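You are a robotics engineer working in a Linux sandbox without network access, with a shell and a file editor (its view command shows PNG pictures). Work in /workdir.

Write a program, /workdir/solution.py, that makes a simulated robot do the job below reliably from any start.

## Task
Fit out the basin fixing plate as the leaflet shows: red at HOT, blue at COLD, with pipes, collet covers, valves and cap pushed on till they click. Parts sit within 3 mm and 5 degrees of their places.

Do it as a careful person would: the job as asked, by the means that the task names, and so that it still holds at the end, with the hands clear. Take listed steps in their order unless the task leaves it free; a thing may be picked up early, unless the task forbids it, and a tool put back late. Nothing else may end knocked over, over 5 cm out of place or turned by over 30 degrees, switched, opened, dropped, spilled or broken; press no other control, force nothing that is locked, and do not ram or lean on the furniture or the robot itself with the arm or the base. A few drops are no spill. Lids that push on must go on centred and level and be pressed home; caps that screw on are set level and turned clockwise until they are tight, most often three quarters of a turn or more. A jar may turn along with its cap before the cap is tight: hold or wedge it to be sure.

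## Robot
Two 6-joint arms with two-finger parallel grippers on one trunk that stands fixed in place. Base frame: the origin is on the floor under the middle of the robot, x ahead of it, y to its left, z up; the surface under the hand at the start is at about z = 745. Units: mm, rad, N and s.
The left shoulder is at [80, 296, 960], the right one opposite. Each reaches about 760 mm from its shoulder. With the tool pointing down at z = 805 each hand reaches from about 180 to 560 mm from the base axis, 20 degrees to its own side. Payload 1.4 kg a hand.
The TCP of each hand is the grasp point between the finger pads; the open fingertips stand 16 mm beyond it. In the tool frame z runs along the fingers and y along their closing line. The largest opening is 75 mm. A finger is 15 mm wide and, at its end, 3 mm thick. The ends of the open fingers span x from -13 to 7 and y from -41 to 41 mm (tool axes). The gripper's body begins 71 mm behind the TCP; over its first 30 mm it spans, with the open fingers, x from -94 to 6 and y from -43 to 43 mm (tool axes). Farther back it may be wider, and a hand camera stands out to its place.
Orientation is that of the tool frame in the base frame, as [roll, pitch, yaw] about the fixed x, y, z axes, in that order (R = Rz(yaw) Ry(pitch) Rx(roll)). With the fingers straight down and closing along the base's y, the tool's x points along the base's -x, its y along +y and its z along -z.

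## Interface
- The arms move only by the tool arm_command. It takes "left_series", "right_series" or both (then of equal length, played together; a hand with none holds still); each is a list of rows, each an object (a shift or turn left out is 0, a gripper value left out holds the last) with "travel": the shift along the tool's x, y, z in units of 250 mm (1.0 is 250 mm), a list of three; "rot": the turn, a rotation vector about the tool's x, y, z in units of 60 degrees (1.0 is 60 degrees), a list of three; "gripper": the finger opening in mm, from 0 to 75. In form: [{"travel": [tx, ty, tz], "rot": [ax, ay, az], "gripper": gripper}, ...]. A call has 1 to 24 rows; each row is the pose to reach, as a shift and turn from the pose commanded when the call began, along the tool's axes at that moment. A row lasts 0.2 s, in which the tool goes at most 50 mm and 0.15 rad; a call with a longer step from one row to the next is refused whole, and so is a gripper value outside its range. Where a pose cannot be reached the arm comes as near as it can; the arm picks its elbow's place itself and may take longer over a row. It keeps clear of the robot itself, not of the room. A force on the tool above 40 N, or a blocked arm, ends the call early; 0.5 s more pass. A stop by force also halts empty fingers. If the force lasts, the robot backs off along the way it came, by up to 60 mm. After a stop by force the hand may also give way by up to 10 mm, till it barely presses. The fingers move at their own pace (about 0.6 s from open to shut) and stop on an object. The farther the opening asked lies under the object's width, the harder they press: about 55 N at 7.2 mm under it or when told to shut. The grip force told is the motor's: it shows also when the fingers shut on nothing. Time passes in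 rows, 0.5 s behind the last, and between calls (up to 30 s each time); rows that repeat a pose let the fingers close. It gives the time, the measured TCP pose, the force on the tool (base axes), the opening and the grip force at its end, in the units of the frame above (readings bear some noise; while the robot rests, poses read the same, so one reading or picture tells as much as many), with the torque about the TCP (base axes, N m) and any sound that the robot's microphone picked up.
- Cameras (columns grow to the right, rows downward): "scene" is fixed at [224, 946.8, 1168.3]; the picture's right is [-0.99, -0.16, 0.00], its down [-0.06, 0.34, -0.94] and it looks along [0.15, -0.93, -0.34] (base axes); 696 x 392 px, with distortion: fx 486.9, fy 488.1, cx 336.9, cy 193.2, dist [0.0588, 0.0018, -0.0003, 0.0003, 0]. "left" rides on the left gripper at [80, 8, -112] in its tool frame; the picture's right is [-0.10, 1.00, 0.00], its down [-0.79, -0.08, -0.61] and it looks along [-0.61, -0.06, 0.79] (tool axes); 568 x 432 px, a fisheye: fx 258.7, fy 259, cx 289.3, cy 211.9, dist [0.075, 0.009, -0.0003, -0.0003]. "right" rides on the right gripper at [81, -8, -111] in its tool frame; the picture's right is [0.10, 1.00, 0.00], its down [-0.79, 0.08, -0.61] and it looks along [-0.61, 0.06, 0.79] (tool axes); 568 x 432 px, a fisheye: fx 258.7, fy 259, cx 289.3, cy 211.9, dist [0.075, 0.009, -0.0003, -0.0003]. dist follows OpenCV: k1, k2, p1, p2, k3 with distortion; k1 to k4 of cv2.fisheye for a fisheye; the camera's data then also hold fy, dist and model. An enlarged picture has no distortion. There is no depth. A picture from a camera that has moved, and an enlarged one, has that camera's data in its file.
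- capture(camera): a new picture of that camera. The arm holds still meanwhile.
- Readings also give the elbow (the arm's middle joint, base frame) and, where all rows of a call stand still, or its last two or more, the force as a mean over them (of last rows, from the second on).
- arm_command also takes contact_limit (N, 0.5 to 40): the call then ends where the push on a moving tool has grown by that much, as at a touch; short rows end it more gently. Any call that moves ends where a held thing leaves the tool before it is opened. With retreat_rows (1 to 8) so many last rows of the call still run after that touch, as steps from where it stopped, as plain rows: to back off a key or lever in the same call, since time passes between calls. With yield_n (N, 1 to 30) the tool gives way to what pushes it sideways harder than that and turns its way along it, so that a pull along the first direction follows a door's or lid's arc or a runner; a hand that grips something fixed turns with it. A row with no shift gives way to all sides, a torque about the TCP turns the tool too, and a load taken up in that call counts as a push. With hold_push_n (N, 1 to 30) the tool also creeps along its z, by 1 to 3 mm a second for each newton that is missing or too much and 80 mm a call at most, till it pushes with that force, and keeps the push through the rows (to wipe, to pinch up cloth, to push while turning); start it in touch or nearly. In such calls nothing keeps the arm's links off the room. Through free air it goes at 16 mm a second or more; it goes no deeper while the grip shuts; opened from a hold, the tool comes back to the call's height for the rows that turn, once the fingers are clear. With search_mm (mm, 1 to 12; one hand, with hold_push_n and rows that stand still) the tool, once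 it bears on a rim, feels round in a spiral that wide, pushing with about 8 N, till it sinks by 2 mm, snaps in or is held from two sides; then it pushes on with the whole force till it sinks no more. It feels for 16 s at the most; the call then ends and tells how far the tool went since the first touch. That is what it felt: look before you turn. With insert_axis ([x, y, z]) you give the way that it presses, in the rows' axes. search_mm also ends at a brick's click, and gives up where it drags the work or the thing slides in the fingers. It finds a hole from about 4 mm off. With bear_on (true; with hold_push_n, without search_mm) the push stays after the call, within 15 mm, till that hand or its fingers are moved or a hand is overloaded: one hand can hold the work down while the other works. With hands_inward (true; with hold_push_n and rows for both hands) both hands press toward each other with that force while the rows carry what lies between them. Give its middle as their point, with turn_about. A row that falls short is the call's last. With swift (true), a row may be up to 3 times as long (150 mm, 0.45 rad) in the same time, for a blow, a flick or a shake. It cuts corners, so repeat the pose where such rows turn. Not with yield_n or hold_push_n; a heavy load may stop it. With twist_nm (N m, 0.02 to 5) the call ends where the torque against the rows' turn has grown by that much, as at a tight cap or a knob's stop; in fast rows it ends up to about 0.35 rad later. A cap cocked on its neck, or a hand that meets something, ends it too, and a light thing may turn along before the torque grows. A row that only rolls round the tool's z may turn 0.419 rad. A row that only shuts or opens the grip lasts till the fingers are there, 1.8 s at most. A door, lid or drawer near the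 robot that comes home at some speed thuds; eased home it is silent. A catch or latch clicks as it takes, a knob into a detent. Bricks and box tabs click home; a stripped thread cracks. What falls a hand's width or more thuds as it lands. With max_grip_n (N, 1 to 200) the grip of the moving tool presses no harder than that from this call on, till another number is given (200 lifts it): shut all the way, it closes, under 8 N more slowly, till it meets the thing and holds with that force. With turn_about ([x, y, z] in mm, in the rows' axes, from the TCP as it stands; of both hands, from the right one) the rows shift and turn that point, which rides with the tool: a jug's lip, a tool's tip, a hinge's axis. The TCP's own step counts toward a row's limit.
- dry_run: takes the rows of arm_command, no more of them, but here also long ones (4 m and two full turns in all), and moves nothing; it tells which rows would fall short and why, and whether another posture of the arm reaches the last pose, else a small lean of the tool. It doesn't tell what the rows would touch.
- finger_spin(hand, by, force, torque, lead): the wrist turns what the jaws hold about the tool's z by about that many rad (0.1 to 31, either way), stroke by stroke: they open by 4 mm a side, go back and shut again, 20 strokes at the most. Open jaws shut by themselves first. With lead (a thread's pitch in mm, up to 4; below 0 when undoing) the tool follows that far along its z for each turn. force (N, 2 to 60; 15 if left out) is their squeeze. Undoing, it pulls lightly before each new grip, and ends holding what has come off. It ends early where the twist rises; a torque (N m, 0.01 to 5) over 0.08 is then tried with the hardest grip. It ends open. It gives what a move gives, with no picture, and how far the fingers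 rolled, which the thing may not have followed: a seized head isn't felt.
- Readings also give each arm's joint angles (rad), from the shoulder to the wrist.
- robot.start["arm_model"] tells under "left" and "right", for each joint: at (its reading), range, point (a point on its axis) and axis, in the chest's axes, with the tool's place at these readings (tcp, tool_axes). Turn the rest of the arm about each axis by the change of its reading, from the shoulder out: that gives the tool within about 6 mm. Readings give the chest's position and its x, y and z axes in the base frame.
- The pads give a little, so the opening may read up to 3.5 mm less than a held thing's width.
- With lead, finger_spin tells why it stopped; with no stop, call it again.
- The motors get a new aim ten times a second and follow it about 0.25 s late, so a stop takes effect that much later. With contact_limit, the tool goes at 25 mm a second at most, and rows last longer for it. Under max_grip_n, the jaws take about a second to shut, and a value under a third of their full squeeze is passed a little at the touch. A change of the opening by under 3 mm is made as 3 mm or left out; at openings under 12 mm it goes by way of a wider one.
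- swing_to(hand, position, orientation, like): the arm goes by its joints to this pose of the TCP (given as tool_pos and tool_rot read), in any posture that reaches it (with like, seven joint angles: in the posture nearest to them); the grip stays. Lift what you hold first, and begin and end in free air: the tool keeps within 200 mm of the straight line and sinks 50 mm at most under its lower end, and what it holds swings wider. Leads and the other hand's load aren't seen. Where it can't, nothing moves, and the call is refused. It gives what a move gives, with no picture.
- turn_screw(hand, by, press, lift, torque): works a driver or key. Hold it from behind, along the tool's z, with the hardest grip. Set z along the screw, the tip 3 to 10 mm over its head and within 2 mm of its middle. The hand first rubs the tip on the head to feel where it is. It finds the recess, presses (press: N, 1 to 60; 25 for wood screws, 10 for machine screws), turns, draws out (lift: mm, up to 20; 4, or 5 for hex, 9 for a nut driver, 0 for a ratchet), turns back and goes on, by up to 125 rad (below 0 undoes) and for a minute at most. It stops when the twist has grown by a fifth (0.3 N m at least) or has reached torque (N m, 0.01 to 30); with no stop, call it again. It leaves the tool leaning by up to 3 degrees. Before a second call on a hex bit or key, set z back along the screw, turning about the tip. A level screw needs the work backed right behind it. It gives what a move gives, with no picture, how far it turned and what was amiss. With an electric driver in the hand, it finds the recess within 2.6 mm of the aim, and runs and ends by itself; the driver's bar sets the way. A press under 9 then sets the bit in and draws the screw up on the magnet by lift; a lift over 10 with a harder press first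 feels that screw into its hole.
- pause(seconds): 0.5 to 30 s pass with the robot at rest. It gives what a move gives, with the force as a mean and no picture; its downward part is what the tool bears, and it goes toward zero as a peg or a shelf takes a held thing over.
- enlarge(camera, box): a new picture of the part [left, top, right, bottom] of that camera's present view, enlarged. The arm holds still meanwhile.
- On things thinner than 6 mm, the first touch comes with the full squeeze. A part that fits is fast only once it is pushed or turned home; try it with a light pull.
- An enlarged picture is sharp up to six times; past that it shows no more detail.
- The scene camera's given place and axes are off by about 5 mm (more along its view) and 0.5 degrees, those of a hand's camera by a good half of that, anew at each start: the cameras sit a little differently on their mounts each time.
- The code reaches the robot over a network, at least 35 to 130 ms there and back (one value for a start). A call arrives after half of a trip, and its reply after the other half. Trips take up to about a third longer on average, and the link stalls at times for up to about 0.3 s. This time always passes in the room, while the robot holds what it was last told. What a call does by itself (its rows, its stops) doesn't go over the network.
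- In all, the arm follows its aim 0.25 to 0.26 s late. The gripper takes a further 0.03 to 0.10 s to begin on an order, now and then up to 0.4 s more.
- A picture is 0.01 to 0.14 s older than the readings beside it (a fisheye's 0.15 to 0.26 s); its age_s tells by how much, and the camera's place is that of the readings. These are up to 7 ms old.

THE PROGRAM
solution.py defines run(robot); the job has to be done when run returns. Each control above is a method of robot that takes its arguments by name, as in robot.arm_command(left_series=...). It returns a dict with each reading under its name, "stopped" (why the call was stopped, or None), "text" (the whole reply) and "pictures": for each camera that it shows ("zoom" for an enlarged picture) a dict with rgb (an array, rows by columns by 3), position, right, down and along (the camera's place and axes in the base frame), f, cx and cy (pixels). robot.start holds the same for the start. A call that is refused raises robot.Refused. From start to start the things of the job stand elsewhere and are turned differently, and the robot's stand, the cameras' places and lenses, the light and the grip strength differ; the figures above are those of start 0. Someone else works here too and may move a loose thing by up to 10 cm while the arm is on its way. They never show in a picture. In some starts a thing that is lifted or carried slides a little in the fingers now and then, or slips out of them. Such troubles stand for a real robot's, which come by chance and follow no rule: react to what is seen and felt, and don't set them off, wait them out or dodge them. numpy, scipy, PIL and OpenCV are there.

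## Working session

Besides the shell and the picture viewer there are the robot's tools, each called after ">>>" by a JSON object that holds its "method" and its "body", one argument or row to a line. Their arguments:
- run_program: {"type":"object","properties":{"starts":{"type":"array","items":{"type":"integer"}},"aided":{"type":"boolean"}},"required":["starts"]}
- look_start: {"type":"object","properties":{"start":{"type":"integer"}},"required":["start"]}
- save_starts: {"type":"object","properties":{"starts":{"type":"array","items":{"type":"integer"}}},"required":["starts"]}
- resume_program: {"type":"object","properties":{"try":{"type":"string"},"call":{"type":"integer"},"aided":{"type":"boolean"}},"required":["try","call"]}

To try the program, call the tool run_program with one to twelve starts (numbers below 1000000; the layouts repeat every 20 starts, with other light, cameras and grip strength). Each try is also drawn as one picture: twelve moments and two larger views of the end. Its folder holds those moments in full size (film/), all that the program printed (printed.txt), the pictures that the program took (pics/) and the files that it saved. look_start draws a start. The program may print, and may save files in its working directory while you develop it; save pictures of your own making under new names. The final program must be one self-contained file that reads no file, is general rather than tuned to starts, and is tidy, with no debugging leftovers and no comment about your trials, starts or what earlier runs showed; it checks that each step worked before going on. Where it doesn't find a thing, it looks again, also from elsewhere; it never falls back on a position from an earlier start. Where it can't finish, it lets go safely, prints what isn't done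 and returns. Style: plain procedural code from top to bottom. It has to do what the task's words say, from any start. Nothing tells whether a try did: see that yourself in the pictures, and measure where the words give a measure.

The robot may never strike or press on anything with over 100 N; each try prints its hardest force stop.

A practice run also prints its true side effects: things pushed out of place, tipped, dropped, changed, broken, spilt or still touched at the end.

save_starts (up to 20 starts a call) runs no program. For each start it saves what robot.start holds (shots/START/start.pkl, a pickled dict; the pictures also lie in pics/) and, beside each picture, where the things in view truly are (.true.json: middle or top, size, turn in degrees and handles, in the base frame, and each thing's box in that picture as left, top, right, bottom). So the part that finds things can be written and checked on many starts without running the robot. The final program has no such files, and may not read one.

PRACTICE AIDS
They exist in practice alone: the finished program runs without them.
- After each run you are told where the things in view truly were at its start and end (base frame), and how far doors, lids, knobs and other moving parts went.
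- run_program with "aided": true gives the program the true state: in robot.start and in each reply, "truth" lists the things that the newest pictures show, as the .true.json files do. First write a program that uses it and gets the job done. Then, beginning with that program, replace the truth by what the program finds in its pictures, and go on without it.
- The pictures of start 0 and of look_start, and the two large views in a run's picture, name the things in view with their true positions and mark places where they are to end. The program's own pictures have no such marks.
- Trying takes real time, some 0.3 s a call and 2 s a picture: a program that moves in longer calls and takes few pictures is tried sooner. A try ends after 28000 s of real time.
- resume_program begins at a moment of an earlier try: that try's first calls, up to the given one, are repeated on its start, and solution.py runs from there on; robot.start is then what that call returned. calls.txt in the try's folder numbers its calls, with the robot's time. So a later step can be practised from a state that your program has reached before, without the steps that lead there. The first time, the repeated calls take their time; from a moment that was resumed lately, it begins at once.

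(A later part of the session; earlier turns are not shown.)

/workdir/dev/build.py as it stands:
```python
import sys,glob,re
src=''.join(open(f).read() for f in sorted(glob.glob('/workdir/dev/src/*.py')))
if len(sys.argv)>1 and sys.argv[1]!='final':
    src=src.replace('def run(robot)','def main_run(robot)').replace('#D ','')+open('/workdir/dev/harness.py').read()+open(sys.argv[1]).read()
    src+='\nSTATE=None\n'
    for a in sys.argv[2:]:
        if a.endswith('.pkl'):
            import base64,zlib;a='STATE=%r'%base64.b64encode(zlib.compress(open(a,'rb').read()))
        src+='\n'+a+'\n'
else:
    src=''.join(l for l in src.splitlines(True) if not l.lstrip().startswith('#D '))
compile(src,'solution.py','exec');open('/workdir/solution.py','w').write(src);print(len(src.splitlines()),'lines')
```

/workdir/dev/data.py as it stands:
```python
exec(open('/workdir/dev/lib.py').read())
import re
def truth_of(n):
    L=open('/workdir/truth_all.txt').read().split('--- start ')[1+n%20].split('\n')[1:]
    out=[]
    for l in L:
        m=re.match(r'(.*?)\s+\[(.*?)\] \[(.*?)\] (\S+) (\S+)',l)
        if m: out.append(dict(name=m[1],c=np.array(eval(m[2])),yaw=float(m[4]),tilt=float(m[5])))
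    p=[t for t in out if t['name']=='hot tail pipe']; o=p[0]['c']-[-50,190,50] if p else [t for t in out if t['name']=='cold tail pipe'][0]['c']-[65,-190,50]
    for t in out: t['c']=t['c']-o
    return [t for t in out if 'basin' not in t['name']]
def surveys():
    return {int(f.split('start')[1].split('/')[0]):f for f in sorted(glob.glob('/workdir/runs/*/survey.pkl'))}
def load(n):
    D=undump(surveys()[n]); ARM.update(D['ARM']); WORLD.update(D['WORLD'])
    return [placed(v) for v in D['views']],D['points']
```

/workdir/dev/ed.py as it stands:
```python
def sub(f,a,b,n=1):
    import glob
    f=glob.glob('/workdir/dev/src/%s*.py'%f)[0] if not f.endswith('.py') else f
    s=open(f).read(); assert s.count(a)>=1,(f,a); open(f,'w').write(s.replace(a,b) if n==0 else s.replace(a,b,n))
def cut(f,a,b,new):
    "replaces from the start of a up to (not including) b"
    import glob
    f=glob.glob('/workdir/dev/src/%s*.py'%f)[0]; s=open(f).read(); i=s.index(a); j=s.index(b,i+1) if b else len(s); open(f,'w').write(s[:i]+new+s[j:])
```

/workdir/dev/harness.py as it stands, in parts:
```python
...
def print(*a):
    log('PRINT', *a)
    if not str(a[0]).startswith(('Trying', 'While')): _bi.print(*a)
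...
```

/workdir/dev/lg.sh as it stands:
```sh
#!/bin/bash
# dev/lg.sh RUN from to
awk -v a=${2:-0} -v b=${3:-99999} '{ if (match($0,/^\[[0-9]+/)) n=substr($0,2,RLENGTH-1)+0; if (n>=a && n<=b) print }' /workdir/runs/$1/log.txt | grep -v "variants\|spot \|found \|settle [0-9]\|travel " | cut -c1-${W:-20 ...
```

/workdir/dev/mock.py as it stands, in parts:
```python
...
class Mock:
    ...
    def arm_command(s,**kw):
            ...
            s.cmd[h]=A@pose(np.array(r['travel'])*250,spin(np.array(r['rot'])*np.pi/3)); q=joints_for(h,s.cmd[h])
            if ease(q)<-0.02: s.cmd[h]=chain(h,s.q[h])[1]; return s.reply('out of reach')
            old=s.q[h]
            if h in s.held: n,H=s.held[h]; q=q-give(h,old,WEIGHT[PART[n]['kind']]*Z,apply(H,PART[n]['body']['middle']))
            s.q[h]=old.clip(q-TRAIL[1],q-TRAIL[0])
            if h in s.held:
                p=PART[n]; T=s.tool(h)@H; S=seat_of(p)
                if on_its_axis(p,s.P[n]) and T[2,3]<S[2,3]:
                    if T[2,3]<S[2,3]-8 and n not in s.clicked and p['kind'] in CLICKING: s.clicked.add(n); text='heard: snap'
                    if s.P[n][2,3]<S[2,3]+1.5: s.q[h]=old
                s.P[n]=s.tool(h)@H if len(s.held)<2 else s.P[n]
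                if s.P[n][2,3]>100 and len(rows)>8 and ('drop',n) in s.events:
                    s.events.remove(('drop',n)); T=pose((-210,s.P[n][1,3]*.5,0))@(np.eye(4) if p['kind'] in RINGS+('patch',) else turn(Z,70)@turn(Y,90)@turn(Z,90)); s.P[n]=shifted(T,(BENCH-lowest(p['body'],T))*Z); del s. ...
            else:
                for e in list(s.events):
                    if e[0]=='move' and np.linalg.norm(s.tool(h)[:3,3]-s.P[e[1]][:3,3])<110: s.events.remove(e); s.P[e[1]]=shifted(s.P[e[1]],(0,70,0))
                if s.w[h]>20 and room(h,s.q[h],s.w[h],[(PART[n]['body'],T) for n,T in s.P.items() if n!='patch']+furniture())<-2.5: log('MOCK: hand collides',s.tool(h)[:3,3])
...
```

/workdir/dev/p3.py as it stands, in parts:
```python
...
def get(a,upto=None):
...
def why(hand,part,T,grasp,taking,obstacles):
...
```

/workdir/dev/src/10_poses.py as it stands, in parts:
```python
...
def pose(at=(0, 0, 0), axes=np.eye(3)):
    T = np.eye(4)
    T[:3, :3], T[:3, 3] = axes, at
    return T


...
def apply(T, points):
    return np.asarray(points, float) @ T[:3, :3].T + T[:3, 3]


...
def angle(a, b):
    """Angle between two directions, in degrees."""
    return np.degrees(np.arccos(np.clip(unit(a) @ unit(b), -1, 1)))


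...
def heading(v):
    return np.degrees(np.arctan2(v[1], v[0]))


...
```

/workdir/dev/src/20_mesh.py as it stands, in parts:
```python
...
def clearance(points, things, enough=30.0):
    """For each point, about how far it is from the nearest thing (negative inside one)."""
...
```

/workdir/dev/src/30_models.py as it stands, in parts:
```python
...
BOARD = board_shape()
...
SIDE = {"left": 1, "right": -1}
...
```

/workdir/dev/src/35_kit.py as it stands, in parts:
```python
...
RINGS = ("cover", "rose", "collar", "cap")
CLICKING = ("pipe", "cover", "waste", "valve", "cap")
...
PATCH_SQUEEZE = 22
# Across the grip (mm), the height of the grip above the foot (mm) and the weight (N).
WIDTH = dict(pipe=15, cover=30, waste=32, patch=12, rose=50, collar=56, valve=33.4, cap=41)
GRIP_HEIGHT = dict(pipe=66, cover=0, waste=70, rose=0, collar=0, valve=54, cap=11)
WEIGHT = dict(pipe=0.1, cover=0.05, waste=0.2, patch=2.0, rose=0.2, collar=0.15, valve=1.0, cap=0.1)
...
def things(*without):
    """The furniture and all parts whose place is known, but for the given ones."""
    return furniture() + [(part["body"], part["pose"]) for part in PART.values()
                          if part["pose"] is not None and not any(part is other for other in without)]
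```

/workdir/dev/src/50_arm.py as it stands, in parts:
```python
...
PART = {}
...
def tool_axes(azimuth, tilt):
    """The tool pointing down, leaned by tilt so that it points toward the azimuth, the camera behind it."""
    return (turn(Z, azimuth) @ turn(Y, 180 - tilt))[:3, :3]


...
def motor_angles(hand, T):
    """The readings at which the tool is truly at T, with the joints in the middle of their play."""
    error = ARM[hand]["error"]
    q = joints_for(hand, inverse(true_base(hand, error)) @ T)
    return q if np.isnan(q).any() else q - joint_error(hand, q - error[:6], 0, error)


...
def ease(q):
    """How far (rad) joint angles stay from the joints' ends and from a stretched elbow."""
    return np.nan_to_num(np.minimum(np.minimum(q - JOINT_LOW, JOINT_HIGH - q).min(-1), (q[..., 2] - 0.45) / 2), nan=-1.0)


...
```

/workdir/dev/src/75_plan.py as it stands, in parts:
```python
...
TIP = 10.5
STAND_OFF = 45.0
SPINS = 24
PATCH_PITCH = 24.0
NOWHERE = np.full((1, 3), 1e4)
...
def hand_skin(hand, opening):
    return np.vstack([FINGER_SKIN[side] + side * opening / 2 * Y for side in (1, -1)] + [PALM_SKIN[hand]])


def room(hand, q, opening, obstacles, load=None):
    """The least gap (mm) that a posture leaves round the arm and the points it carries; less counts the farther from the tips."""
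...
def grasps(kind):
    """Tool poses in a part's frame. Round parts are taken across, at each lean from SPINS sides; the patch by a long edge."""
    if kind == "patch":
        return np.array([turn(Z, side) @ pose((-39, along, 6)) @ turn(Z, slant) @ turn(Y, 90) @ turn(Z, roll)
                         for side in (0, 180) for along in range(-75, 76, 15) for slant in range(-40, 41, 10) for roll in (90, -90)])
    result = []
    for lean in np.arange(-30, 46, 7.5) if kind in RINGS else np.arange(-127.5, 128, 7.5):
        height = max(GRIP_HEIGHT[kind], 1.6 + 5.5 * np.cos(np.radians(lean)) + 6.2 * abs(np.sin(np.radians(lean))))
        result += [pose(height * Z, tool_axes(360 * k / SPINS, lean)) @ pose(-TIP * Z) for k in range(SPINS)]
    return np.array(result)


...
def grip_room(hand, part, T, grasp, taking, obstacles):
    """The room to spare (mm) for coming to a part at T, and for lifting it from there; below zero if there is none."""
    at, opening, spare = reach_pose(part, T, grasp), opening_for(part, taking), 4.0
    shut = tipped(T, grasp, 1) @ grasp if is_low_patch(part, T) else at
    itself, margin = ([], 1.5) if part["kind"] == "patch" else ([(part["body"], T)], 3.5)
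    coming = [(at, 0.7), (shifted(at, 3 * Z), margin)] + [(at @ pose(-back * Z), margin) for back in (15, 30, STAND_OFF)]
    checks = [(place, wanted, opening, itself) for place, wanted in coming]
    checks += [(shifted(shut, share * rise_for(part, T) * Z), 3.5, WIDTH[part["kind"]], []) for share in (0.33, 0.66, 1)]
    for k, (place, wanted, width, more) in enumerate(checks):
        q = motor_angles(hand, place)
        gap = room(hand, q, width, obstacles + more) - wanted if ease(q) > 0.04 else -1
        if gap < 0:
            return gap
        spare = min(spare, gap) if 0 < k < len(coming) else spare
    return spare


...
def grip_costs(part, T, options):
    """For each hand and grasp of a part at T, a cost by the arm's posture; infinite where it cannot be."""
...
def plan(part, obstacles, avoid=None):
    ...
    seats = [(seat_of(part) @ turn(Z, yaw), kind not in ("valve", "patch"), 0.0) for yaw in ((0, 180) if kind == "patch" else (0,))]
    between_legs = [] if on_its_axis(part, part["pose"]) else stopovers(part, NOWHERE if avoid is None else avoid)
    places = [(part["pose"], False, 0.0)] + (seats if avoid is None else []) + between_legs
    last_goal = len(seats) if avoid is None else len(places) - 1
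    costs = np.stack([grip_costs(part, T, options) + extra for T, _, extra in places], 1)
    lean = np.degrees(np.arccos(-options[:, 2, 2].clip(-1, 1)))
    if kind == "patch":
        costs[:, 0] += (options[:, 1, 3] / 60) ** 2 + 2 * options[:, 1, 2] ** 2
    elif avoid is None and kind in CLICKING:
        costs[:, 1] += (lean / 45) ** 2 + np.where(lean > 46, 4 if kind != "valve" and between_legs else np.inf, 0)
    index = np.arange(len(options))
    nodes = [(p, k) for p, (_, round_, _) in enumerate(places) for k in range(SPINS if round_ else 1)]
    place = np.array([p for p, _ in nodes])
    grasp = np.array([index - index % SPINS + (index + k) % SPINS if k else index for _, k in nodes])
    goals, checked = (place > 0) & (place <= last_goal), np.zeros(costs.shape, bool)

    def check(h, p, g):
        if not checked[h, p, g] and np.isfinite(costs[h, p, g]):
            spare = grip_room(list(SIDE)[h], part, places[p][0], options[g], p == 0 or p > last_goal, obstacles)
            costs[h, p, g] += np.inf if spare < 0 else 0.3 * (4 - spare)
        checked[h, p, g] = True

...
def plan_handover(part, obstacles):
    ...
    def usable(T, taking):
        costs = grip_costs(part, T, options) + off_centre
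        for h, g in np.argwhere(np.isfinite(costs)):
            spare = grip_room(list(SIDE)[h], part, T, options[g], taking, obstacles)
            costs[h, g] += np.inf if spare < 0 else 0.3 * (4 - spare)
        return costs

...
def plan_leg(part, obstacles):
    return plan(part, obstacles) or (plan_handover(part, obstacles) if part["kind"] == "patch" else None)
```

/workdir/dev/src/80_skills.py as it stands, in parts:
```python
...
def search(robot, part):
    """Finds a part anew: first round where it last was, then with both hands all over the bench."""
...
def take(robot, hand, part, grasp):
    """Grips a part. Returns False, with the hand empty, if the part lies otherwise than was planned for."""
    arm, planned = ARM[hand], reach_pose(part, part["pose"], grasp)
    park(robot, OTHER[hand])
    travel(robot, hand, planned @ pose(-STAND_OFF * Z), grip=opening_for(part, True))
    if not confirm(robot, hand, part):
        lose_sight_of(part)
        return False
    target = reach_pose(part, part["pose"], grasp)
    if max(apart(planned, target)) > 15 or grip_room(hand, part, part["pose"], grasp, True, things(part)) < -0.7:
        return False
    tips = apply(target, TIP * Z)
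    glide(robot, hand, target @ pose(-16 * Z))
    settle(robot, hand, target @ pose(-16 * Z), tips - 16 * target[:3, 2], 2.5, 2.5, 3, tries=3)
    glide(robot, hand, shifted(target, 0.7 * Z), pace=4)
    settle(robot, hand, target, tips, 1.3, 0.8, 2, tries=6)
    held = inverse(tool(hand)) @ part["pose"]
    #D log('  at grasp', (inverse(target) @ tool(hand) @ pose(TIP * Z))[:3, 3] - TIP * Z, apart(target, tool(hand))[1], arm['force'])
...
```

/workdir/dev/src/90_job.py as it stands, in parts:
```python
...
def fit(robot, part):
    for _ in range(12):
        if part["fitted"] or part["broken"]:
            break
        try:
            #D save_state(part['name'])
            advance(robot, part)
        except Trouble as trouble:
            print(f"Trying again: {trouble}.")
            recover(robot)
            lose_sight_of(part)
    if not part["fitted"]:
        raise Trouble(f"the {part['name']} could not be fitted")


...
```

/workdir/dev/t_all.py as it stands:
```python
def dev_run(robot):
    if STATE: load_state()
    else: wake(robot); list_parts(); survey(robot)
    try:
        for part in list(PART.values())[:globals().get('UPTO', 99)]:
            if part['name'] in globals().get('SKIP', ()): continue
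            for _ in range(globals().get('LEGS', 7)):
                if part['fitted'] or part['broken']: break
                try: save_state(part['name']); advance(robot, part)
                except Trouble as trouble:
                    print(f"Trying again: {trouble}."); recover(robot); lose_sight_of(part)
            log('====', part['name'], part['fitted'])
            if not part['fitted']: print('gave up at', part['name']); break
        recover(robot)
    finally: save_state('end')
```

```bash
cd /workdir; cat > /tmp/q.py <<'E'
import sys; sys.argv=sys.argv[:1]
exec(open('/workdir/dev/p3.py').read())
get('runs/021_start24/state_waste_pipe_208.pkl'); part=PART['waste pipe']; T=part['pose']; opts=grasps('waste'); c=grip_costs(part,T,opts)
lean=np.degrees(np.arccos(-opts[:,2,2].clip(-1,1)))
for g in np.flatnonzero(np.isfinite(c[1])):
    at=T@opts[g]; P=apply(at,hand_skin('right',44)); k=P[:,2].argmin()
    if P[k,2]>-6: print(round(lean[g]),'slope',round(np.degrees(np.arcsin(at[2,1]))),'tilt',round(angle(at[:3,2],-Z)),'az',round(heading(at[:3,2])),'low',P[k,2].round(1),hand_skin('right',44)[k].round(),'ease',ease(motor_angles('right',at)).round(2))
E
python3 /tmp/q.py
```

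```text
68 slope -15 tilt 27 az -11 low 2.7 [ 6. 25. 16.] ease 0.18
68 slope -30 tilt 37 az -30 low -2.6 [ 6. 25. 16.] ease 0.28
60 slope 15 tilt 34 az 44 low 2.4 [  6. -25.  16.] ease 0.07
60 slope 0 tilt 31 az 20 low 8.5 [  6. -25.  16.] ease 0.25
60 slope -15 tilt 34 az -4 low 2.4 [ 6. 25. 16.] ease 0.35
60 slope -30 tilt 42 az -20 low -2.9 [ 6. 25. 16.] ease 0.41
52 slope 30 tilt 47 az 53 low -3.0 [  6. -25.  16.] ease 0.14
52 slope 15 tilt 41 az 39 low 2.2 [  6. -25.  16.] ease 0.29
52 slope 0 tilt 38 az 20 low 8.3 [  6. -25.  16.] ease 0.39
52 slope -15 tilt 41 az 2 low 2.2 [ 6. 25. 16.] ease 0.46
52 slope -30 tilt 47 az -13 low -3.0 [ 6. 25. 16.] ease 0.52
45 slope 30 tilt 53 az 47 low -3.1 [  6. -25.  16.] ease 0.32
45 slope 15 tilt 47 az 35 low 2.1 [  6. -25.  16.] ease 0.42
45 slope 0 tilt 46 az 20 low 8.3 [  6. -25.  16.] ease 0.49
45 slope -15 tilt 47 az 6 low 2.1 [ 6. 25. 16.] ease 0.55
45 slope -30 tilt 53 az -6 low -3.1 [ 6. 25. 16.] ease 0.6
38 slope 30 tilt 59 az 41 low -3.0 [  6. -25.  16.] ease 0.45
38 slope 15 tilt 55 az 31 low 2.2 [  6. -25.  16.] ease 0.51
38 slope 0 tilt 53 az 20 low 8.3 [  6. -25.  16.] ease 0.57
38 slope -15 tilt 55 az 9 low 2.2 [ 6. 25. 16.] ease 0.62
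38 slope -30 tilt 59 az -1 low -3.0 [ 6. 25. 16.] ease 0.66
```

```bash
cd /workdir; python3 - <<'E'
exec(open('/workdir/dev/ed.py').read())
sub('35','GRIP_HEIGHT = dict(pipe=66, cover=0, waste=70, rose=0, collar=0, valve=54, cap=11)','GRIP_HEIGHTS = dict(pipe=(66, 50), cover=(0,), waste=(70, 52), rose=(0,), collar=(0,), valve=(54,), cap=(11,))')
sub('35','the height of the grip above','the heights of grips above')
cut('75','    for lean in np.arange(-30, 46, 7.5)','    return np.array(result)','''    for lean in np.arange(-30, 46, 7.5) if kind in RINGS else np.arange(-127.5, 128, 7.5):
        least = 1.6 + 5.5 * np.cos(np.radians(lean)) + 6.2 * abs(np.sin(np.radians(lean)))
        result += [pose(max(height, least) * Z, tool_axes(360 * k / SPINS, lean)) @ pose(-TIP * Z)
                   for height in GRIP_HEIGHTS[kind] for k in range(SPINS)]
''')
sub('75','''    elif avoid is None and kind in CLICKING:
''','''    elif avoid is None and kind in CLICKING:
        costs[:, 1] += 0.03 * (GRIP_HEIGHTS[kind][0] - (options @ (0, 0, TIP, 1))[:, 2]).clip(0)
''')
E
cat > dev/p6.py <<'E'
# python3 dev/p6.py state.pkl "part" : plan once
import sys; a=sys.argv[1:]; sys.argv=sys.argv[:1]
exec(open('/workdir/dev/p3.py').read())
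import time
log=lambda *a:_bi.print(*a)
get(a[0],a[1]); t=time.time(); r=plan_leg(PART[a[1]],things(PART[a[1]])); print(r and r[1][:3,3].round(),time.time()-t)
E
python3 dev/p6.py runs/021_start24/state_waste_pipe_208.pkl "waste pipe"; python3 dev/build.py dev/t_all.py LEGS=5
```

```text
PRINT None 3.620326042175293
None 3.620326042175293
2052 lines
```

```bash
cd /workdir; python3 dev/p3.py runs/021_start24/state_waste_pipe_208.pkl "waste pipe" | cut -c1-220 | head -12 | tail -9; rm -f /tmp/m.png; cp runs/021_start24/film.png /tmp/f.png; python3 - <<'E'
from PIL import Image; import glob
fs=sorted(glob.glob('/workdir/runs/021_start24/pics/*right.png'))[-3:-1]; print(fs)
M=Image.new('RGB',(1136,432))
for k,f in enumerate(fs): M.paste(Image.open(f),(568*k,0))
M.save('/tmp/m.png')
E
```

```text
start [  0 104]
   right ('at', 'board') 86 [(52, -0.0), (60, -0.1), (60, -0.3), (52, -0.5), (45, -0.7), (38, -0.8), (38, -0.9), (60, -0.9), (45, -1.0), (52, -1.0)]
   right ('at', 'plate') 10 [(45, -11.3), (52, -17.1), (52, -17.2), (45, -17.4), (60, -17.5), (60, -22.0), (68, -28.5), (75, -33.9), (75, -34.5), (68, -35.2)]
   right ('at+3', 'board') 3 [(60, -2.0), (38, -2.6), (45, -2.7)]
   right ('at+3', 'blue valve') 3 [(52, -0.3), (38, -2.3), (45, -3.0)]
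   right ('at', 'blue valve') 2 [(45, -2.6), (52, -4.7)]
seat [123 117]
   left ('at', 'plate') 25 [(68, -0.3), (83, -0.9), (68, -1.3), (52, -2.6), (75, -3.4), (75, -3.6), (75, -3.7), (90, -6.9), (75, -7.3), (83, -7.7)]
   left ('up57', 'ease') 4 [(45,), (38,)]
['/workdir/runs/021_start24/pics/284_right.png', '/workdir/runs/021_start24/pics/286_right.png']
```

View /tmp/m.png

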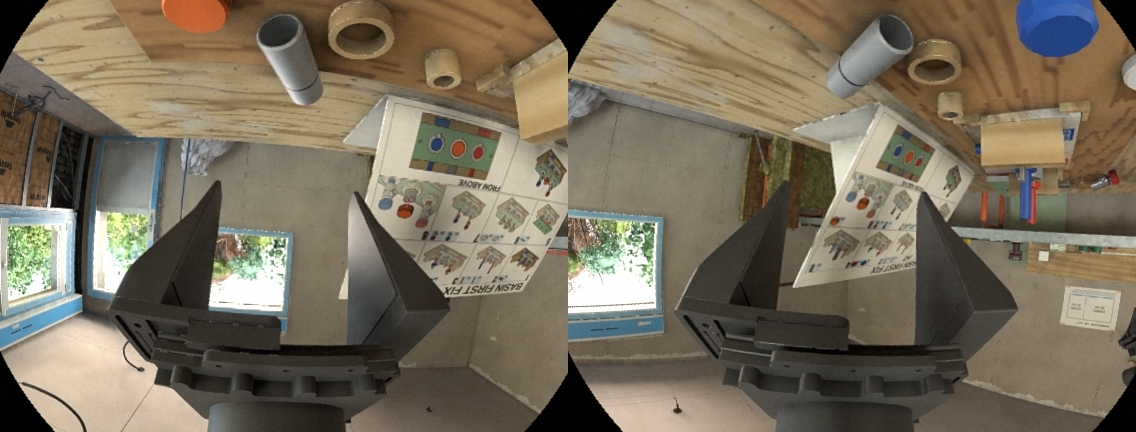

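```bash
cd /workdir; cat > /tmp/q.py <<'E'
import sys; sys.argv=sys.argv[:1]
exec(open('/workdir/dev/p3.py').read())
get('runs/021_start24/state_waste_pipe_208.pkl'); part=PART['waste pipe']; T=part['pose']; opts=grasps('waste'); c=grip_costs(part,T,opts)
lean=np.degrees(np.arccos(-opts[:,2,2].clip(-1,1))); print(T[:3].round(2))
for g in np.flatnonzero(np.isfinite(c[1])):
    at=T@opts[g]; S=hand_skin('right',44); P=apply(at,S); gap=clearance(P,[(BOARD,np.eye(4))]); k=gap.argmin()
    if abs(at[2,1])<.3: print(round(lean[g]),(opts[g]@(0,0,TIP,1))[2].round(),'slope',round(np.degrees(np.arcsin(at[2,1]))),'gap',gap[k].round(1),S[k].round(),P[k].round(),why('right',part,T,opts[g],True,things(part)))
print({k:p['pose'][:3,3].round() for k,p in PART.items()})
E
python3 /tmp/q.py
```

```text
[[   0.     0.3   -0.9  129.5]
 [   0.    -0.9   -0.3 -286.3]
 [  -1.     0.    -0.    16.7]]
68 70.0 slope -15 gap -0.4 [-3. 26.  8.] [  56. -285.   13.] ('at', 'board', -1.1)
60 70.0 slope 15 gap 0.4 [ 6. 25. 16.] [  53. -287.   15.] ('at', 'board', -0.3)
60 70.0 slope 0 gap 0.7 [-1. 25. 16.] [  58. -286.   12.] ('at', 'board', -0.1)
60 70.0 slope -15 gap -0.5 [ 1. 27.  3.] [  50. -286.   15.] ('at', 'board', -1.3)
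60 52.0 slope 0 gap 1.6 [ 7. 26. 10.] [  66. -282.   13.] ('at+3', 'board', -2.0)
60 52.0 slope -15 gap -0.2 [ 7. 27.  3.] [  62. -283.   12.] ('at', 'board', -0.9)
52 70.0 slope 15 gap 0.2 [ 6. 25. 16.] [  54. -286.   15.] ('at', 'board', -0.5)
52 70.0 slope 0 gap 0.7 [-1. 25. 16.] [  59. -286.   12.] ('at', 'board', -0.0)
52 70.0 slope -15 gap -0.3 [-3. 26.  8.] [  55. -286.   13.] ('at', 'board', -1.0)
52 52.0 slope 15 gap 2.3 [  6. -25.  16.] [  87. -325.    2.] ('at+3', 'blue valve', -0.3)
52 52.0 slope 0 gap 1.7 [ 7. 26. 10.] [  66. -282.   12.] ('at', 'blue valve', -4.7)
52 52.0 slope -15 gap -1.3 [ 7. 28. -2.] [  59. -282.   14.] ('at', 'board', -2.0)
45 70.0 slope 15 gap 0.0 [ 6. 25. 16.] [  55. -286.   15.] ('at', 'board', -0.7)
45 70.0 slope 0 gap 0.8 [-1. 25. 16.] [  59. -286.   13.] ('at+3', 'board', -2.7)
45 70.0 slope -15 gap -0.3 [-3. 26.  8.] [  55. -286.   13.] ('at', 'board', -1.0)
45 52.0 slope 15 gap 2.3 [  6. -25.  16.] [  88. -325.    2.] ('at+3', 'blue valve', -3.0)
45 52.0 slope 0 gap 1.0 [ 7. 27.  3.] [  62. -283.   17.] ('at', 'blue valve', -2.6)
45 52.0 slope -15 gap -1.9 [ 7. 28. -2.] [  58. -283.   13.] ('at', 'board', -2.6)
38 70.0 slope 15 gap -0.1 [ 6. 25. 16.] [  56. -286.   15.] ('at', 'board', -0.8)
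38 70.0 slope 0 gap 0.9 [ 2. 26.  8.] [  52. -287.   16.] ('at+3', 'board', -2.6)
38 70.0 slope -15 gap -0.2 [-3. 26.  8.] [  54. -286.   13.] ('at', 'board', -0.9)
38 52.0 slope 15 gap 2.3 [ 7. 26. 10.] [  67. -281.   18.] ('at+3', 'blue valve', -2.3)
38 52.0 slope 0 gap -0.3 [ 7. 27.  3.] [  62. -283.   15.] ('at', 'board', -1.1)
38 52.0 slope -15 gap -2.2 [ 7. 28. -6.] [  54. -284.   13.] ('at', 'board', -3.0)
30 70.0 slope 15 gap -5.5 [  90.   -1. -102.] [ -71. -355.   -6.] ('at', 'board', -10.1)
30 70.0 slope 0 gap -5.4 [  92.  -18. -107.] [ -68. -378.   -7.] ('at', 'board', -10.1)
30 70.0 slope -15 gap -5.9 [  90.   -1. -102.] [ -67. -365.   -6.] ('at', 'board', -10.5)
30 52.0 slope 15 gap -5.7 [  90.   -1. -102.] [ -54. -349.   -6.] ('at', 'board', -10.2)
30 52.0 slope 0 gap -5.6 [  92.  -18. -107.] [ -52. -372.   -6.] ('at', 'board', -10.3)
30 52.0 slope -15 gap -5.9 [  90.   -1. -102.] [ -50. -359.   -6.] ('at', 'board', -10.5)
{'red pipe': array([-0., 70., 29.]), 'blue pipe': array([  0., -70.,  28.]), 'red collet cover': array([-0., 70., 50.]), 'blue collet cover': array([ -0., -70.,  50.]), 'waste pipe': array([ 130., -286.,   17.]), 'patch': array([ 59., 291.,  18.]), 'hot rose': array([-76., 333.,   0.]), 'cold rose': array([-253.,    9.,  -12.]), 'collar': array([-131., -202.,    0.]), 'red valve': array([-135.,  261.,   22.]), 'blue valve': array([ -40., -335.,    0.]), 'cap': array([  34., -371.,    0.])}
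```

```bash
cd /workdir; python3 - <<'E'
exec(open('/workdir/dev/ed.py').read())
sub('75','''        gap = room(hand, q, width, obstacles + more) - wanted if ease(q) > 0.04 else -1
        if gap < 0:
            return gap
        spare = min(spare, gap) if 0 < k < len(coming) else spare
    return spare
''','''        gap = room(hand, q, width, obstacles + more) - wanted if ease(q) > 0.04 else -np.inf
        if gap < -2 * LEEWAY:
            return gap
        spare = min(spare, gap) if 0 < k < len(coming) or gap < 0 else spare
    return spare


def tightness(spare):
    """The cost of a grip with this room to spare."""
    return 0.3 * (4 - spare) + 2.5 * max(-spare, 0) if spare > -LEEWAY else np.inf
''')
sub('75','below zero if there is none."""','below zero it cuts into the margins."""')
sub('75','costs[h, p, g] += np.inf if spare < 0 else 0.3 * (4 - spare)','costs[h, p, g] += tightness(spare)')
sub('75','''            spare = grip_room(list(SIDE)[h], part, T, options[g], taking, obstacles)
            costs[h, g] += np.inf if spare < 0 else 0.3 * (4 - spare)''','''            costs[h, g] += tightness(grip_room(list(SIDE)[h], part, T, options[g], taking, obstacles))''')
sub('75','''            spare = grip_room(list(SIDE)[h], part, places[p][0], options[g], p == 0 or p > last_goal, obstacles)
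            costs[h, p, g] += tightness(spare)''','''            costs[h, p, g] += tightness(grip_room(list(SIDE)[h], part, places[p][0], options[g], p == 0 or p > last_goal, obstacles))''')
sub('75','SPINS = 24\n','LEEWAY = 2.0\nSPINS = 24\n')
sub('80','things(part)) < -0.7:','things(part)) < -LEEWAY - 0.5:')
E
python3 dev/p6.py runs/021_start24/state_waste_pipe_208.pkl "waste pipe"; python3 dev/p6.py runs/021_start21/state_patch_212.pkl "patch";  python3 dev/build.py dev/t_all.py LEGS=6
```

```text
plan waste pipe 12.288621821986375 [('right', -52, ([-202, -433, -12], 0)), ('right', 38, 'seat')] spots 379
PRINT [-8.  2. 58.] 12.853353500366211
[-8.  2. 58.] 12.853353500366211
handover plan 1.9975598321299362 left [-39. -30.   6.] [1.  0.2 0. ] [39. 30.  6.] [-1.   0.2  0. ] [-30.9 -63.6 256.3  -0.9  -0.2] -89.0119398098193
PRINT [-39. -30.   6.] 9.64347219467163
[-39. -30.   6.] 9.64347219467163
2056 lines
```

>>> {"method": "run_program", "body": {
  "starts": [21,23,24,7,13,14]
}}

```text
start 21: the program ran to its end; ended at 1047 s after 495 calls; force stops 0; side effects: none; picture: runs/022_start21/film.png
truly, at the start (base frame, mm): chrome pipe rose middle [512.0, 410.0, 763.0], turned -112.0 degrees; chrome pipe rose middle [305.0, -56.0, 751.0], turned 20.0 degrees; moisture board patch middle [590.0, 360.0, 779.0], turned -90.0 degrees; waste pipe collar middle [504.0, -352.0, 762.0], turned -77.0 degrees; hot tail pipe middle [480.0, 260.0, 807.0], turned -90.0 degrees; hot collet cover middle [286.0, -170.0, 750.0], turned -173.0 degrees; hot stop valve middle [328.0, 361.0, 759.0], turned 82.0 degrees; cold tail pipe middle [595.0, -120.0, 807.0], turned -90.0 degrees; cold collet cover middle [294.0, 114.0, 750.0], turned 73.0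 degrees; cold stop valve middle [472.0, -291.0, 771.0], turned -119.0 degrees; waste tail pipe middle [580.0, -195.0, 802.0], turned -90.0 degrees; waste test cap middle [591.0, -318.0, 767.0], turned -85.0 degrees; basin fixing plate middle [530.0, 70.0, 798.0], turned -90.0 degrees; basin tails board middle [510.0, 70.0, 762.0], turned -90.0 degrees
truly, at the end (base frame, mm): chrome pipe rose middle [529.0, 0.0, 839.0], turned -139.0 degrees; chrome pipe rose middle [530.0, 139.0, 839.0], turned 75.0 degrees; moisture board patch middle [529.0, 69.0, 827.0], turned 90.0 degrees; waste pipe collar middle [530.0, 70.0, 839.0], turned 1.0 degrees; hot tail pipe middle [529.0, 139.0, 833.0], turned -90.0 degrees; hot collet cover middle [529.0, 139.0, 812.0], turned -113.0 degrees; hot stop valve middle [523.0, 139.0, 892.0], turned -90.0 degrees; cold tail pipe middle [530.0, -1.0, 833.0], turned -82.0 degrees; cold collet cover middle [530.0, -1.0, 812.0], turned 67.0 degrees; cold stop valve middle [524.0, -1.0, 892.0], turned -89.0 degrees; waste tail pipe middle [529.0, 69.0, 828.0], turned -78.0 degrees; waste test cap middle [529.0, 69.0, 864.0], turned -88.0 degrees

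start 23: the program ran to its end; ended at 1278 s after 577 calls; force stops 0; side effects: none; picture: runs/022_start23/film.png
truly, at the start (base frame, mm): chrome pipe rose middle [454.0, 275.0, 763.0], turned 65.0 degrees; chrome pipe rose middle [396.0, -166.0, 763.0], turned 75.0 degrees; moisture board patch middle [590.0, 260.0, 779.0], turned -90.0 degrees; waste pipe collar middle [542.0, -227.0, 762.0], turned -5.0 degrees; hot tail pipe middle [480.0, 160.0, 807.0], turned -90.0 degrees; hot collet cover middle [382.0, -344.0, 762.0], turned 36.0 degrees; hot stop valve middle [316.0, 244.0, 759.0], turned 94.0 degrees; cold tail pipe middle [595.0, -220.0, 807.0], turned -90.0 degrees; cold collet cover middle [338.0, 56.0, 750.0], turned 178.0 degrees; cold stop valve middle [490.0, -400.0, 771.0], turned 98.0 degrees; waste tail pipe middle [605.0, -330.0, 773.0], turned 46.0 degrees; waste test cap middle [614.0, -394.0, 767.0], turned -155.0 degrees; basin fixing plate middle [530.0, -30.0, 798.0], turned -90.0 degrees; basin tails board middle [510.0, -30.0, 762.0], turned -90.0 degrees
truly, at the end (base frame, mm): chrome pipe rose middle [530.0, 40.0, 839.0], turned 45.0 degrees; chrome pipe rose middle [530.0, -100.0, 839.0], turned 79.0 degrees; moisture board patch middle [529.0, -30.0, 827.0], turned -90.0 degrees; waste pipe collar middle [530.0, -29.0, 839.0], turned -4.0 degrees; hot tail pipe middle [529.0, 40.0, 833.0], turned -89.0 degrees; hot collet cover middle [529.0, 40.0, 812.0], turned 78.0 degrees; hot stop valve middle [523.0, 40.0, 892.0], turned -91.0 degrees; cold tail pipe middle [529.0, -100.0, 833.0], turned -76.0 degrees; cold collet cover middle [529.0, -100.0, 812.0], turned 139.0 degrees; cold stop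 valve middle [523.0, -100.0, 892.0], turned -90.0 degrees; waste tail pipe middle [529.0, -30.0, 828.0], turned 72.0 degrees; waste test cap middle [529.0, -30.0, 864.0], turned -145.0 degrees

start 24: the program ran to its end; ended at 1066 s after 478 calls; force stops 0; side effects: none; picture: runs/022_start24/film.png
truly, at the start (base frame, mm): chrome pipe rose middle [504.0, 352.0, 763.0], turned -163.0 degrees; chrome pipe rose middle [327.0, 28.0, 751.0], turned 166.0 degrees; moisture board patch middle [640.0, 310.0, 779.0], turned -90.0 degrees; waste pipe collar middle [449.0, -181.0, 762.0], turned 122.0 degrees; hot tail pipe middle [530.0, 210.0, 807.0], turned -90.0 degrees; hot collet cover middle [474.0, -298.0, 762.0], turned 141.0 degrees; hot stop valve middle [420.0, 263.0, 769.0], turned -134.0 degrees; cold tail pipe middle [645.0, -170.0, 807.0], turned -90.0 degrees; cold collet cover middle [336.0, 113.0, 750.0], turned 170.0 degrees; cold stop valve middle [534.0, -315.0, 788.0], turned -90.0 degrees; waste tail pipe middle [670.0, -281.0, 773.0], turned -80.0 degrees; waste test cap middle [615.0, -351.0, 767.0], turned -50.0 degrees; basin tails board middle [560.0, 20.0, 762.0], turned -90.0 degrees; basin fixing plate middle [580.0, 20.0, 798.0], turned -90.0 degrees
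truly, at the end (base frame, mm): chrome pipe rose middle [580.0, 90.0, 839.0], turned 168.0 degrees; chrome pipe rose middle [580.0, -50.0, 839.0], turned 135.0 degrees; moisture board patch middle [580.0, 20.0, 827.0], turned -90.0 degrees; waste pipe collar middle [580.0, 21.0, 839.0], turned 153.0 degrees; hot tail pipe middle [579.0, 90.0, 833.0], turned -99.0 degrees; hot collet cover middle [579.0, 90.0, 812.0], turned -125.0 degrees; hot stop valve middle [573.0, 90.0, 892.0], turned -90.0 degrees; cold tail pipe middle [580.0, -50.0, 833.0], turned -72.0 degrees; cold collet cover middle [580.0, -50.0, 812.0], turned 143.0 degrees; cold stop valve middle [574.0, -50.0, 892.0], turned -90.0 degrees; waste tail pipe middle [580.0, 20.0, 828.0], turned -29.0 degrees; waste test cap middle [580.0, 20.0, 864.0], turned -51.0 degrees

start 7: the program ran to its end; ended at 581 s after 224 calls; force stops 0; side effects: none; picture: runs/022_start7/film.png
truly, at the start (base frame, mm): chrome pipe rose middle [455.0, 277.0, 763.0], turned 75.0 degrees; chrome pipe rose middle [324.0, -100.0, 751.0], turned 22.0 degrees; moisture board patch middle [590.0, 310.0, 779.0], turned -90.0 degrees; waste pipe collar middle [507.0, -171.0, 762.0], turned 85.0 degrees; hot tail pipe middle [480.0, 210.0, 807.0], turned -90.0 degrees; hot collet cover middle [389.0, -286.0, 762.0], turned -149.0 degrees; hot stop valve middle [338.0, 330.0, 762.0], turned 85.0 degrees; cold tail pipe middle [595.0, -170.0, 807.0], turned -90.0 degrees; cold collet cover middle [278.0, 158.0, 750.0], turned -97.0 degrees; cold stop valve middle [477.0, -382.0, 771.0], turned -13.0 degrees; waste tail pipe middle [620.0, -251.0, 773.0], turned 175.0 degrees; waste test cap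 middle [620.0, -318.0, 767.0], turned -15.0 degrees; basin fixing plate middle [530.0, 20.0, 798.0], turned -90.0 degrees; basin tails board middle [510.0, 20.0, 762.0], turned -90.0 degrees
truly, at the end (base frame, mm): chrome pipe rose middle [455.0, 277.0, 763.0], turned 75.0 degrees; chrome pipe rose middle [324.0, -100.0, 751.0], turned 22.0 degrees; moisture board patch middle [590.0, 310.0, 779.0], turned -90.0 degrees; waste pipe collar middle [507.0, -171.0, 762.0], turned 85.0 degrees; hot tail pipe middle [530.0, 90.0, 833.0], turned -94.0 degrees; hot collet cover middle [530.0, 90.0, 812.0], turned -112.0 degrees; hot stop valve middle [338.0, 330.0, 762.0], turned 85.0 degrees; cold tail pipe middle [530.0, -50.0, 833.0], turned -90.0 degrees; cold collet cover middle [530.0, -50.0, 812.0], turned -113.0 degrees; cold stop valve middle [477.0, -382.0, 771.0], turned -13.0 degrees; waste tail pipe middle [617.0, -251.0, 773.0], turned 176.0 degrees; waste test cap middle [620.0, -318.0, 767.0], turned -15.0 degrees
gave up at waste pipe

start 13: the program ran to its end; ended at 1611 s after 699 calls; force stops 0; side effects: none; picture: runs/022_start13/film.png
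truly, at the start (base frame, mm): chrome pipe rose middle [518.0, 471.0, 763.0], turned 135.0 degrees; chrome pipe rose middle [415.0, -59.0, 761.0], turned 141.0 degrees; moisture board patch middle [640.0, 410.0, 779.0], turned -90.0 degrees; waste pipe collar middle [523.0, -141.0, 762.0], turned 20.0 degrees; hot tail pipe middle [530.0, 310.0, 807.0], turned -90.0 degrees; hot collet cover middle [411.0, -192.0, 757.0], turned -28.0 degrees; hot stop valve middle [390.0, 365.0, 764.0], turned -156.0 degrees; cold tail pipe middle [645.0, -70.0, 807.0], turned -90.0 degrees; cold collet cover middle [287.0, 224.0, 750.0], turned -136.0 degrees; cold stop valve middle [525.0, -292.0, 771.0], turned -45.0 degrees; waste tail pipe middle [630.0, -145.0, 802.0], turned -90.0 degrees; waste test cap middle [665.0, -240.0, 767.0], turned 169.0 degrees; basin tails board middle [560.0, 120.0, 762.0], turned -90.0 degrees; basin fixing plate middle [580.0, 120.0, 798.0], turned -90.0 degrees
truly, at the end (base frame, mm): chrome pipe rose middle [580.0, 189.0, 839.0], turned 116.0 degrees; chrome pipe rose middle [579.0, 49.0, 839.0], turned -79.0 degrees; moisture board patch middle [578.0, 121.0, 827.0], turned 90.0 degrees; waste pipe collar middle [580.0, 120.0, 839.0], turned 48.0 degrees; hot tail pipe middle [579.0, 190.0, 833.0], turned -128.0 degrees; hot stop valve middle [573.0, 190.0, 892.0], turned -90.0 degrees; cold tail pipe middle [579.0, 50.0, 833.0], turned -78.0 degrees; cold stop valve middle [574.0, 53.0, 893.0], turned -116.0 degrees; waste tail pipe middle [579.0, 120.0, 828.0], turned 27.0 degrees; waste test cap middle [665.0, -240.0, 767.0], turned 169.0 degrees
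gave up at blue valve

start 14: the program ran to its end; ended at 705 s after 263 calls; force stops 0; side effects: none; picture: runs/022_start14/film.png
truly, at the start (base frame, mm): chrome pipe rose middle [447.0, 411.0, 763.0], turned -168.0 degrees; chrome pipe rose middle [295.0, -74.0, 751.0], turned 62.0 degrees; moisture board patch middle [590.0, 360.0, 779.0], turned -90.0 degrees; waste pipe collar middle [658.0, -244.0, 760.0], turned -25.0 degrees; hot tail pipe middle [480.0, 260.0, 807.0], turned -90.0 degrees; hot collet cover middle [343.0, -170.0, 750.0], turned -136.0 degrees; hot stop valve middle [310.0, 325.0, 759.0], turned -156.0 degrees; cold tail pipe middle [595.0, -120.0, 807.0], turned -90.0 degrees; cold collet cover middle [274.0, 185.0, 750.0], turned -126.0 degrees; cold stop valve middle [485.0, -344.0, 771.0], turned -143.0 degrees; waste tail pipe middle [613.0, -163.0, 773.0], turned 40.0 degrees; waste test cap middle [562.0, -286.0, 767.0], turned -36.0 degrees; basin fixing plate middle [530.0, 70.0, 798.0], turned -90.0 degrees; basin tails board middle [510.0, 70.0, 762.0], turned -90.0 degrees
truly, at the end (base frame, mm): chrome pipe rose middle [447.0, 411.0, 763.0], turned -168.0 degrees; chrome pipe rose middle [295.0, -74.0, 751.0], turned 62.0 degrees; moisture board patch middle [590.0, 360.0, 779.0], turned -90.0 degrees; waste pipe collar middle [659.0, -244.0, 760.0], turned -25.0 degrees; hot tail pipe middle [530.0, 140.0, 833.0], turned -98.0 degrees; hot collet cover middle [530.0, 140.0, 812.0], turned -84.0 degrees; hot stop valve middle [310.0, 325.0, 759.0], turned -156.0 degrees; cold tail pipe middle [530.0, 0.0, 833.0], turned -74.0 degrees; cold collet cover middle [530.0, 0.0, 812.0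], turned -157.0 degrees; cold stop valve middle [485.0, -345.0, 771.0], turned -143.0 degrees; waste tail pipe middle [614.0, -160.0, 772.0], turned 65.0 degrees; waste test cap middle [562.0, -286.0, 767.0], turned -36.0 degrees
gave up at waste pipe
```

```bash
cd /workdir; cat > dev/sm.py <<'E'
# compact per-run summary: python3 dev/sm.py 022 [starts]
import sys,glob,re
for d in sorted(glob.glob('/workdir/runs/%s_start*'%sys.argv[1]),key=lambda d:int(d.split('start')[-1])):
    if len(sys.argv)>2 and d.split('start')[-1] not in sys.argv[2:]: continue
    out=[];cur='';first=None;lastpress='';notes=[]
    for l in open(d+'/log.txt'):
        m=re.match(r'\[(\d+) (\d+)s\] *(.*)',l)
        if not m: continue
        n,t=int(m[1]),m[3]
        if t.startswith('plan') or t.startswith('handover plan'):
            first=first or n; lean=re.search(r"\('(\w)\w+', (-?\d+), ('?)",t); cur+=' H' if t[0]=='h' else ' %s%s%s'%(lean[1],lean[2],'' if lean[3] else '>')
        elif re.match(r'stroke \d',t): cur+='t'
        elif t.startswith('press'):
            f=int(t.split()[1]); lastpress=f
            if f>=28: cur+='P'
        elif 'heard: snap' in t or 'click' in t: cur+='!'
        elif t.startswith('home?'): cur+='h'
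        elif t.startswith('found'): cur+='S' if n>50 else ''
        elif t.startswith('>>'): cur+='{%d %s}'%(n,re.sub(r'.*?\[.','',t,1)[:38])
        elif t.startswith('PRINT'): cur+='<%d %s>'%(n,t[6:].replace('Trying again: ','')[:45])
        elif t.startswith('===='):
            out.append('%s@%s:%s%s'%(''.join(w[:2] for w in t.split()[1:-1]),first,cur,'' if t.endswith('True') else ' FAIL')); cur='';first=None
    print('--',d.split('start')[-1],' | '.join(out),cur, '| end',n)
E
python3 dev/sm.py 022; rm -f /tmp/m.png; python3 -c "
from PIL import Image; im=Image.open('runs/022_start21/film.png'); print(im.size); im.crop((0,600,1280,1000)).save('/tmp/m.png')"
```

```text
-- 7 repi@50: l23t!h | blpi@78: r30t!h | recoco@115: r38t!h | blcoco@158: r23t!h | wapi@187: r105><190 no grip was found for the waste pipe.>S<199 no grip was found for the waste pipe.>S<207 no grip was found for the waste pipe.>S<215 no grip was found for the waste pipe.>S<223 no grip was found for the waste pipe.> FAIL <224 gave up at waste pipe> | end 224
-- 13 repi@49: l30t!hhh | blpi@88: r45tt!h | recoco@144: r-30> l30t!h | blcoco@193: l38S l38t!h | wapi@229: r45> l30t!hhh | pa@290: Htt{334 right hand out of reach, approached as}hh | horo@342: l30th | coro@365: l38th | co@406: l45th | reva@429: l60> l30t!h | blva@480: r-38> l38tt<529 a place is out of reach.>S l38 l38tt<588 a place is out of reach.>SSSSS<645 the blue valve was not found.>SSSSS<698 the blue valve was not found.> FAIL <699 gave up at blue valve> | end 699
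-- 14 repi@50: l23t!h | blpi@83: r38t!hhh | recoco@120: l30S l15 l15tt!h | blcoco@181: r30t!h | wapi@None:<211 no grip was found for the waste pipe.>S<221 no grip was found for the waste pipe.>S<231 no grip was found for the waste pipe.>S<241 no grip was found for the waste pipe.>S<251 no grip was found for the waste pipe.>S<261 no grip was found for the waste pipe.> FAIL <263 gave up at waste pipe> | end 263
-- 21 repi@49: l23t!hh | blpi@79: r30t!h | recoco@113: l23t!h | blcoco@148: r30t!h | wapi@186: r38t!h | pa@216: Htth | horo@278: l23th | coro@302: l38th | co@326: r38th | reva@358: l68> l23t!h | blva@415: r-30tt!h | ca@462: r45t!h  | end 495
-- 23 repi@49: l23t!h | blpi@80: r30t!h | recoco@113: r38t!h | blcoco@138: r23t!h | wapi@164: r128> l-60> l30t!h | pa@236: l90tth | horo@274: l30th | coro@295: r23th | co@323: r30th | reva@352: l60> l30t!h | blva@399: r98> r-45t{449 right hand out of reach, approached as}{456 right hand out of reach, approached as}t<470 a place is out of reach.>S l-52> r30t!h | ca@547: r30t!h  | end 577
-- 24 repi@50: l38t!h | blpi@82: r38t!h | recoco@113: r8> l30t!h | blcoco@164: r38t!h | wapi@188: r-52> l38t!h | pa@241: l90ttth | horo@291: l38th | coro@319: r38th | co@346: l45th | reva@367: l-52> l38t!h | blva@414: r38t!h | ca@447: r45t!h  | end 478
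(1280, 1000)/workdir/dev/sm.py:19: DeprecationWarning: 'count' is passed as positional argument
  elif t.startswith('>>'): cur+='{%d %s}'%(n,re.sub(r'.*?\[.','',t,1)[:38])
```

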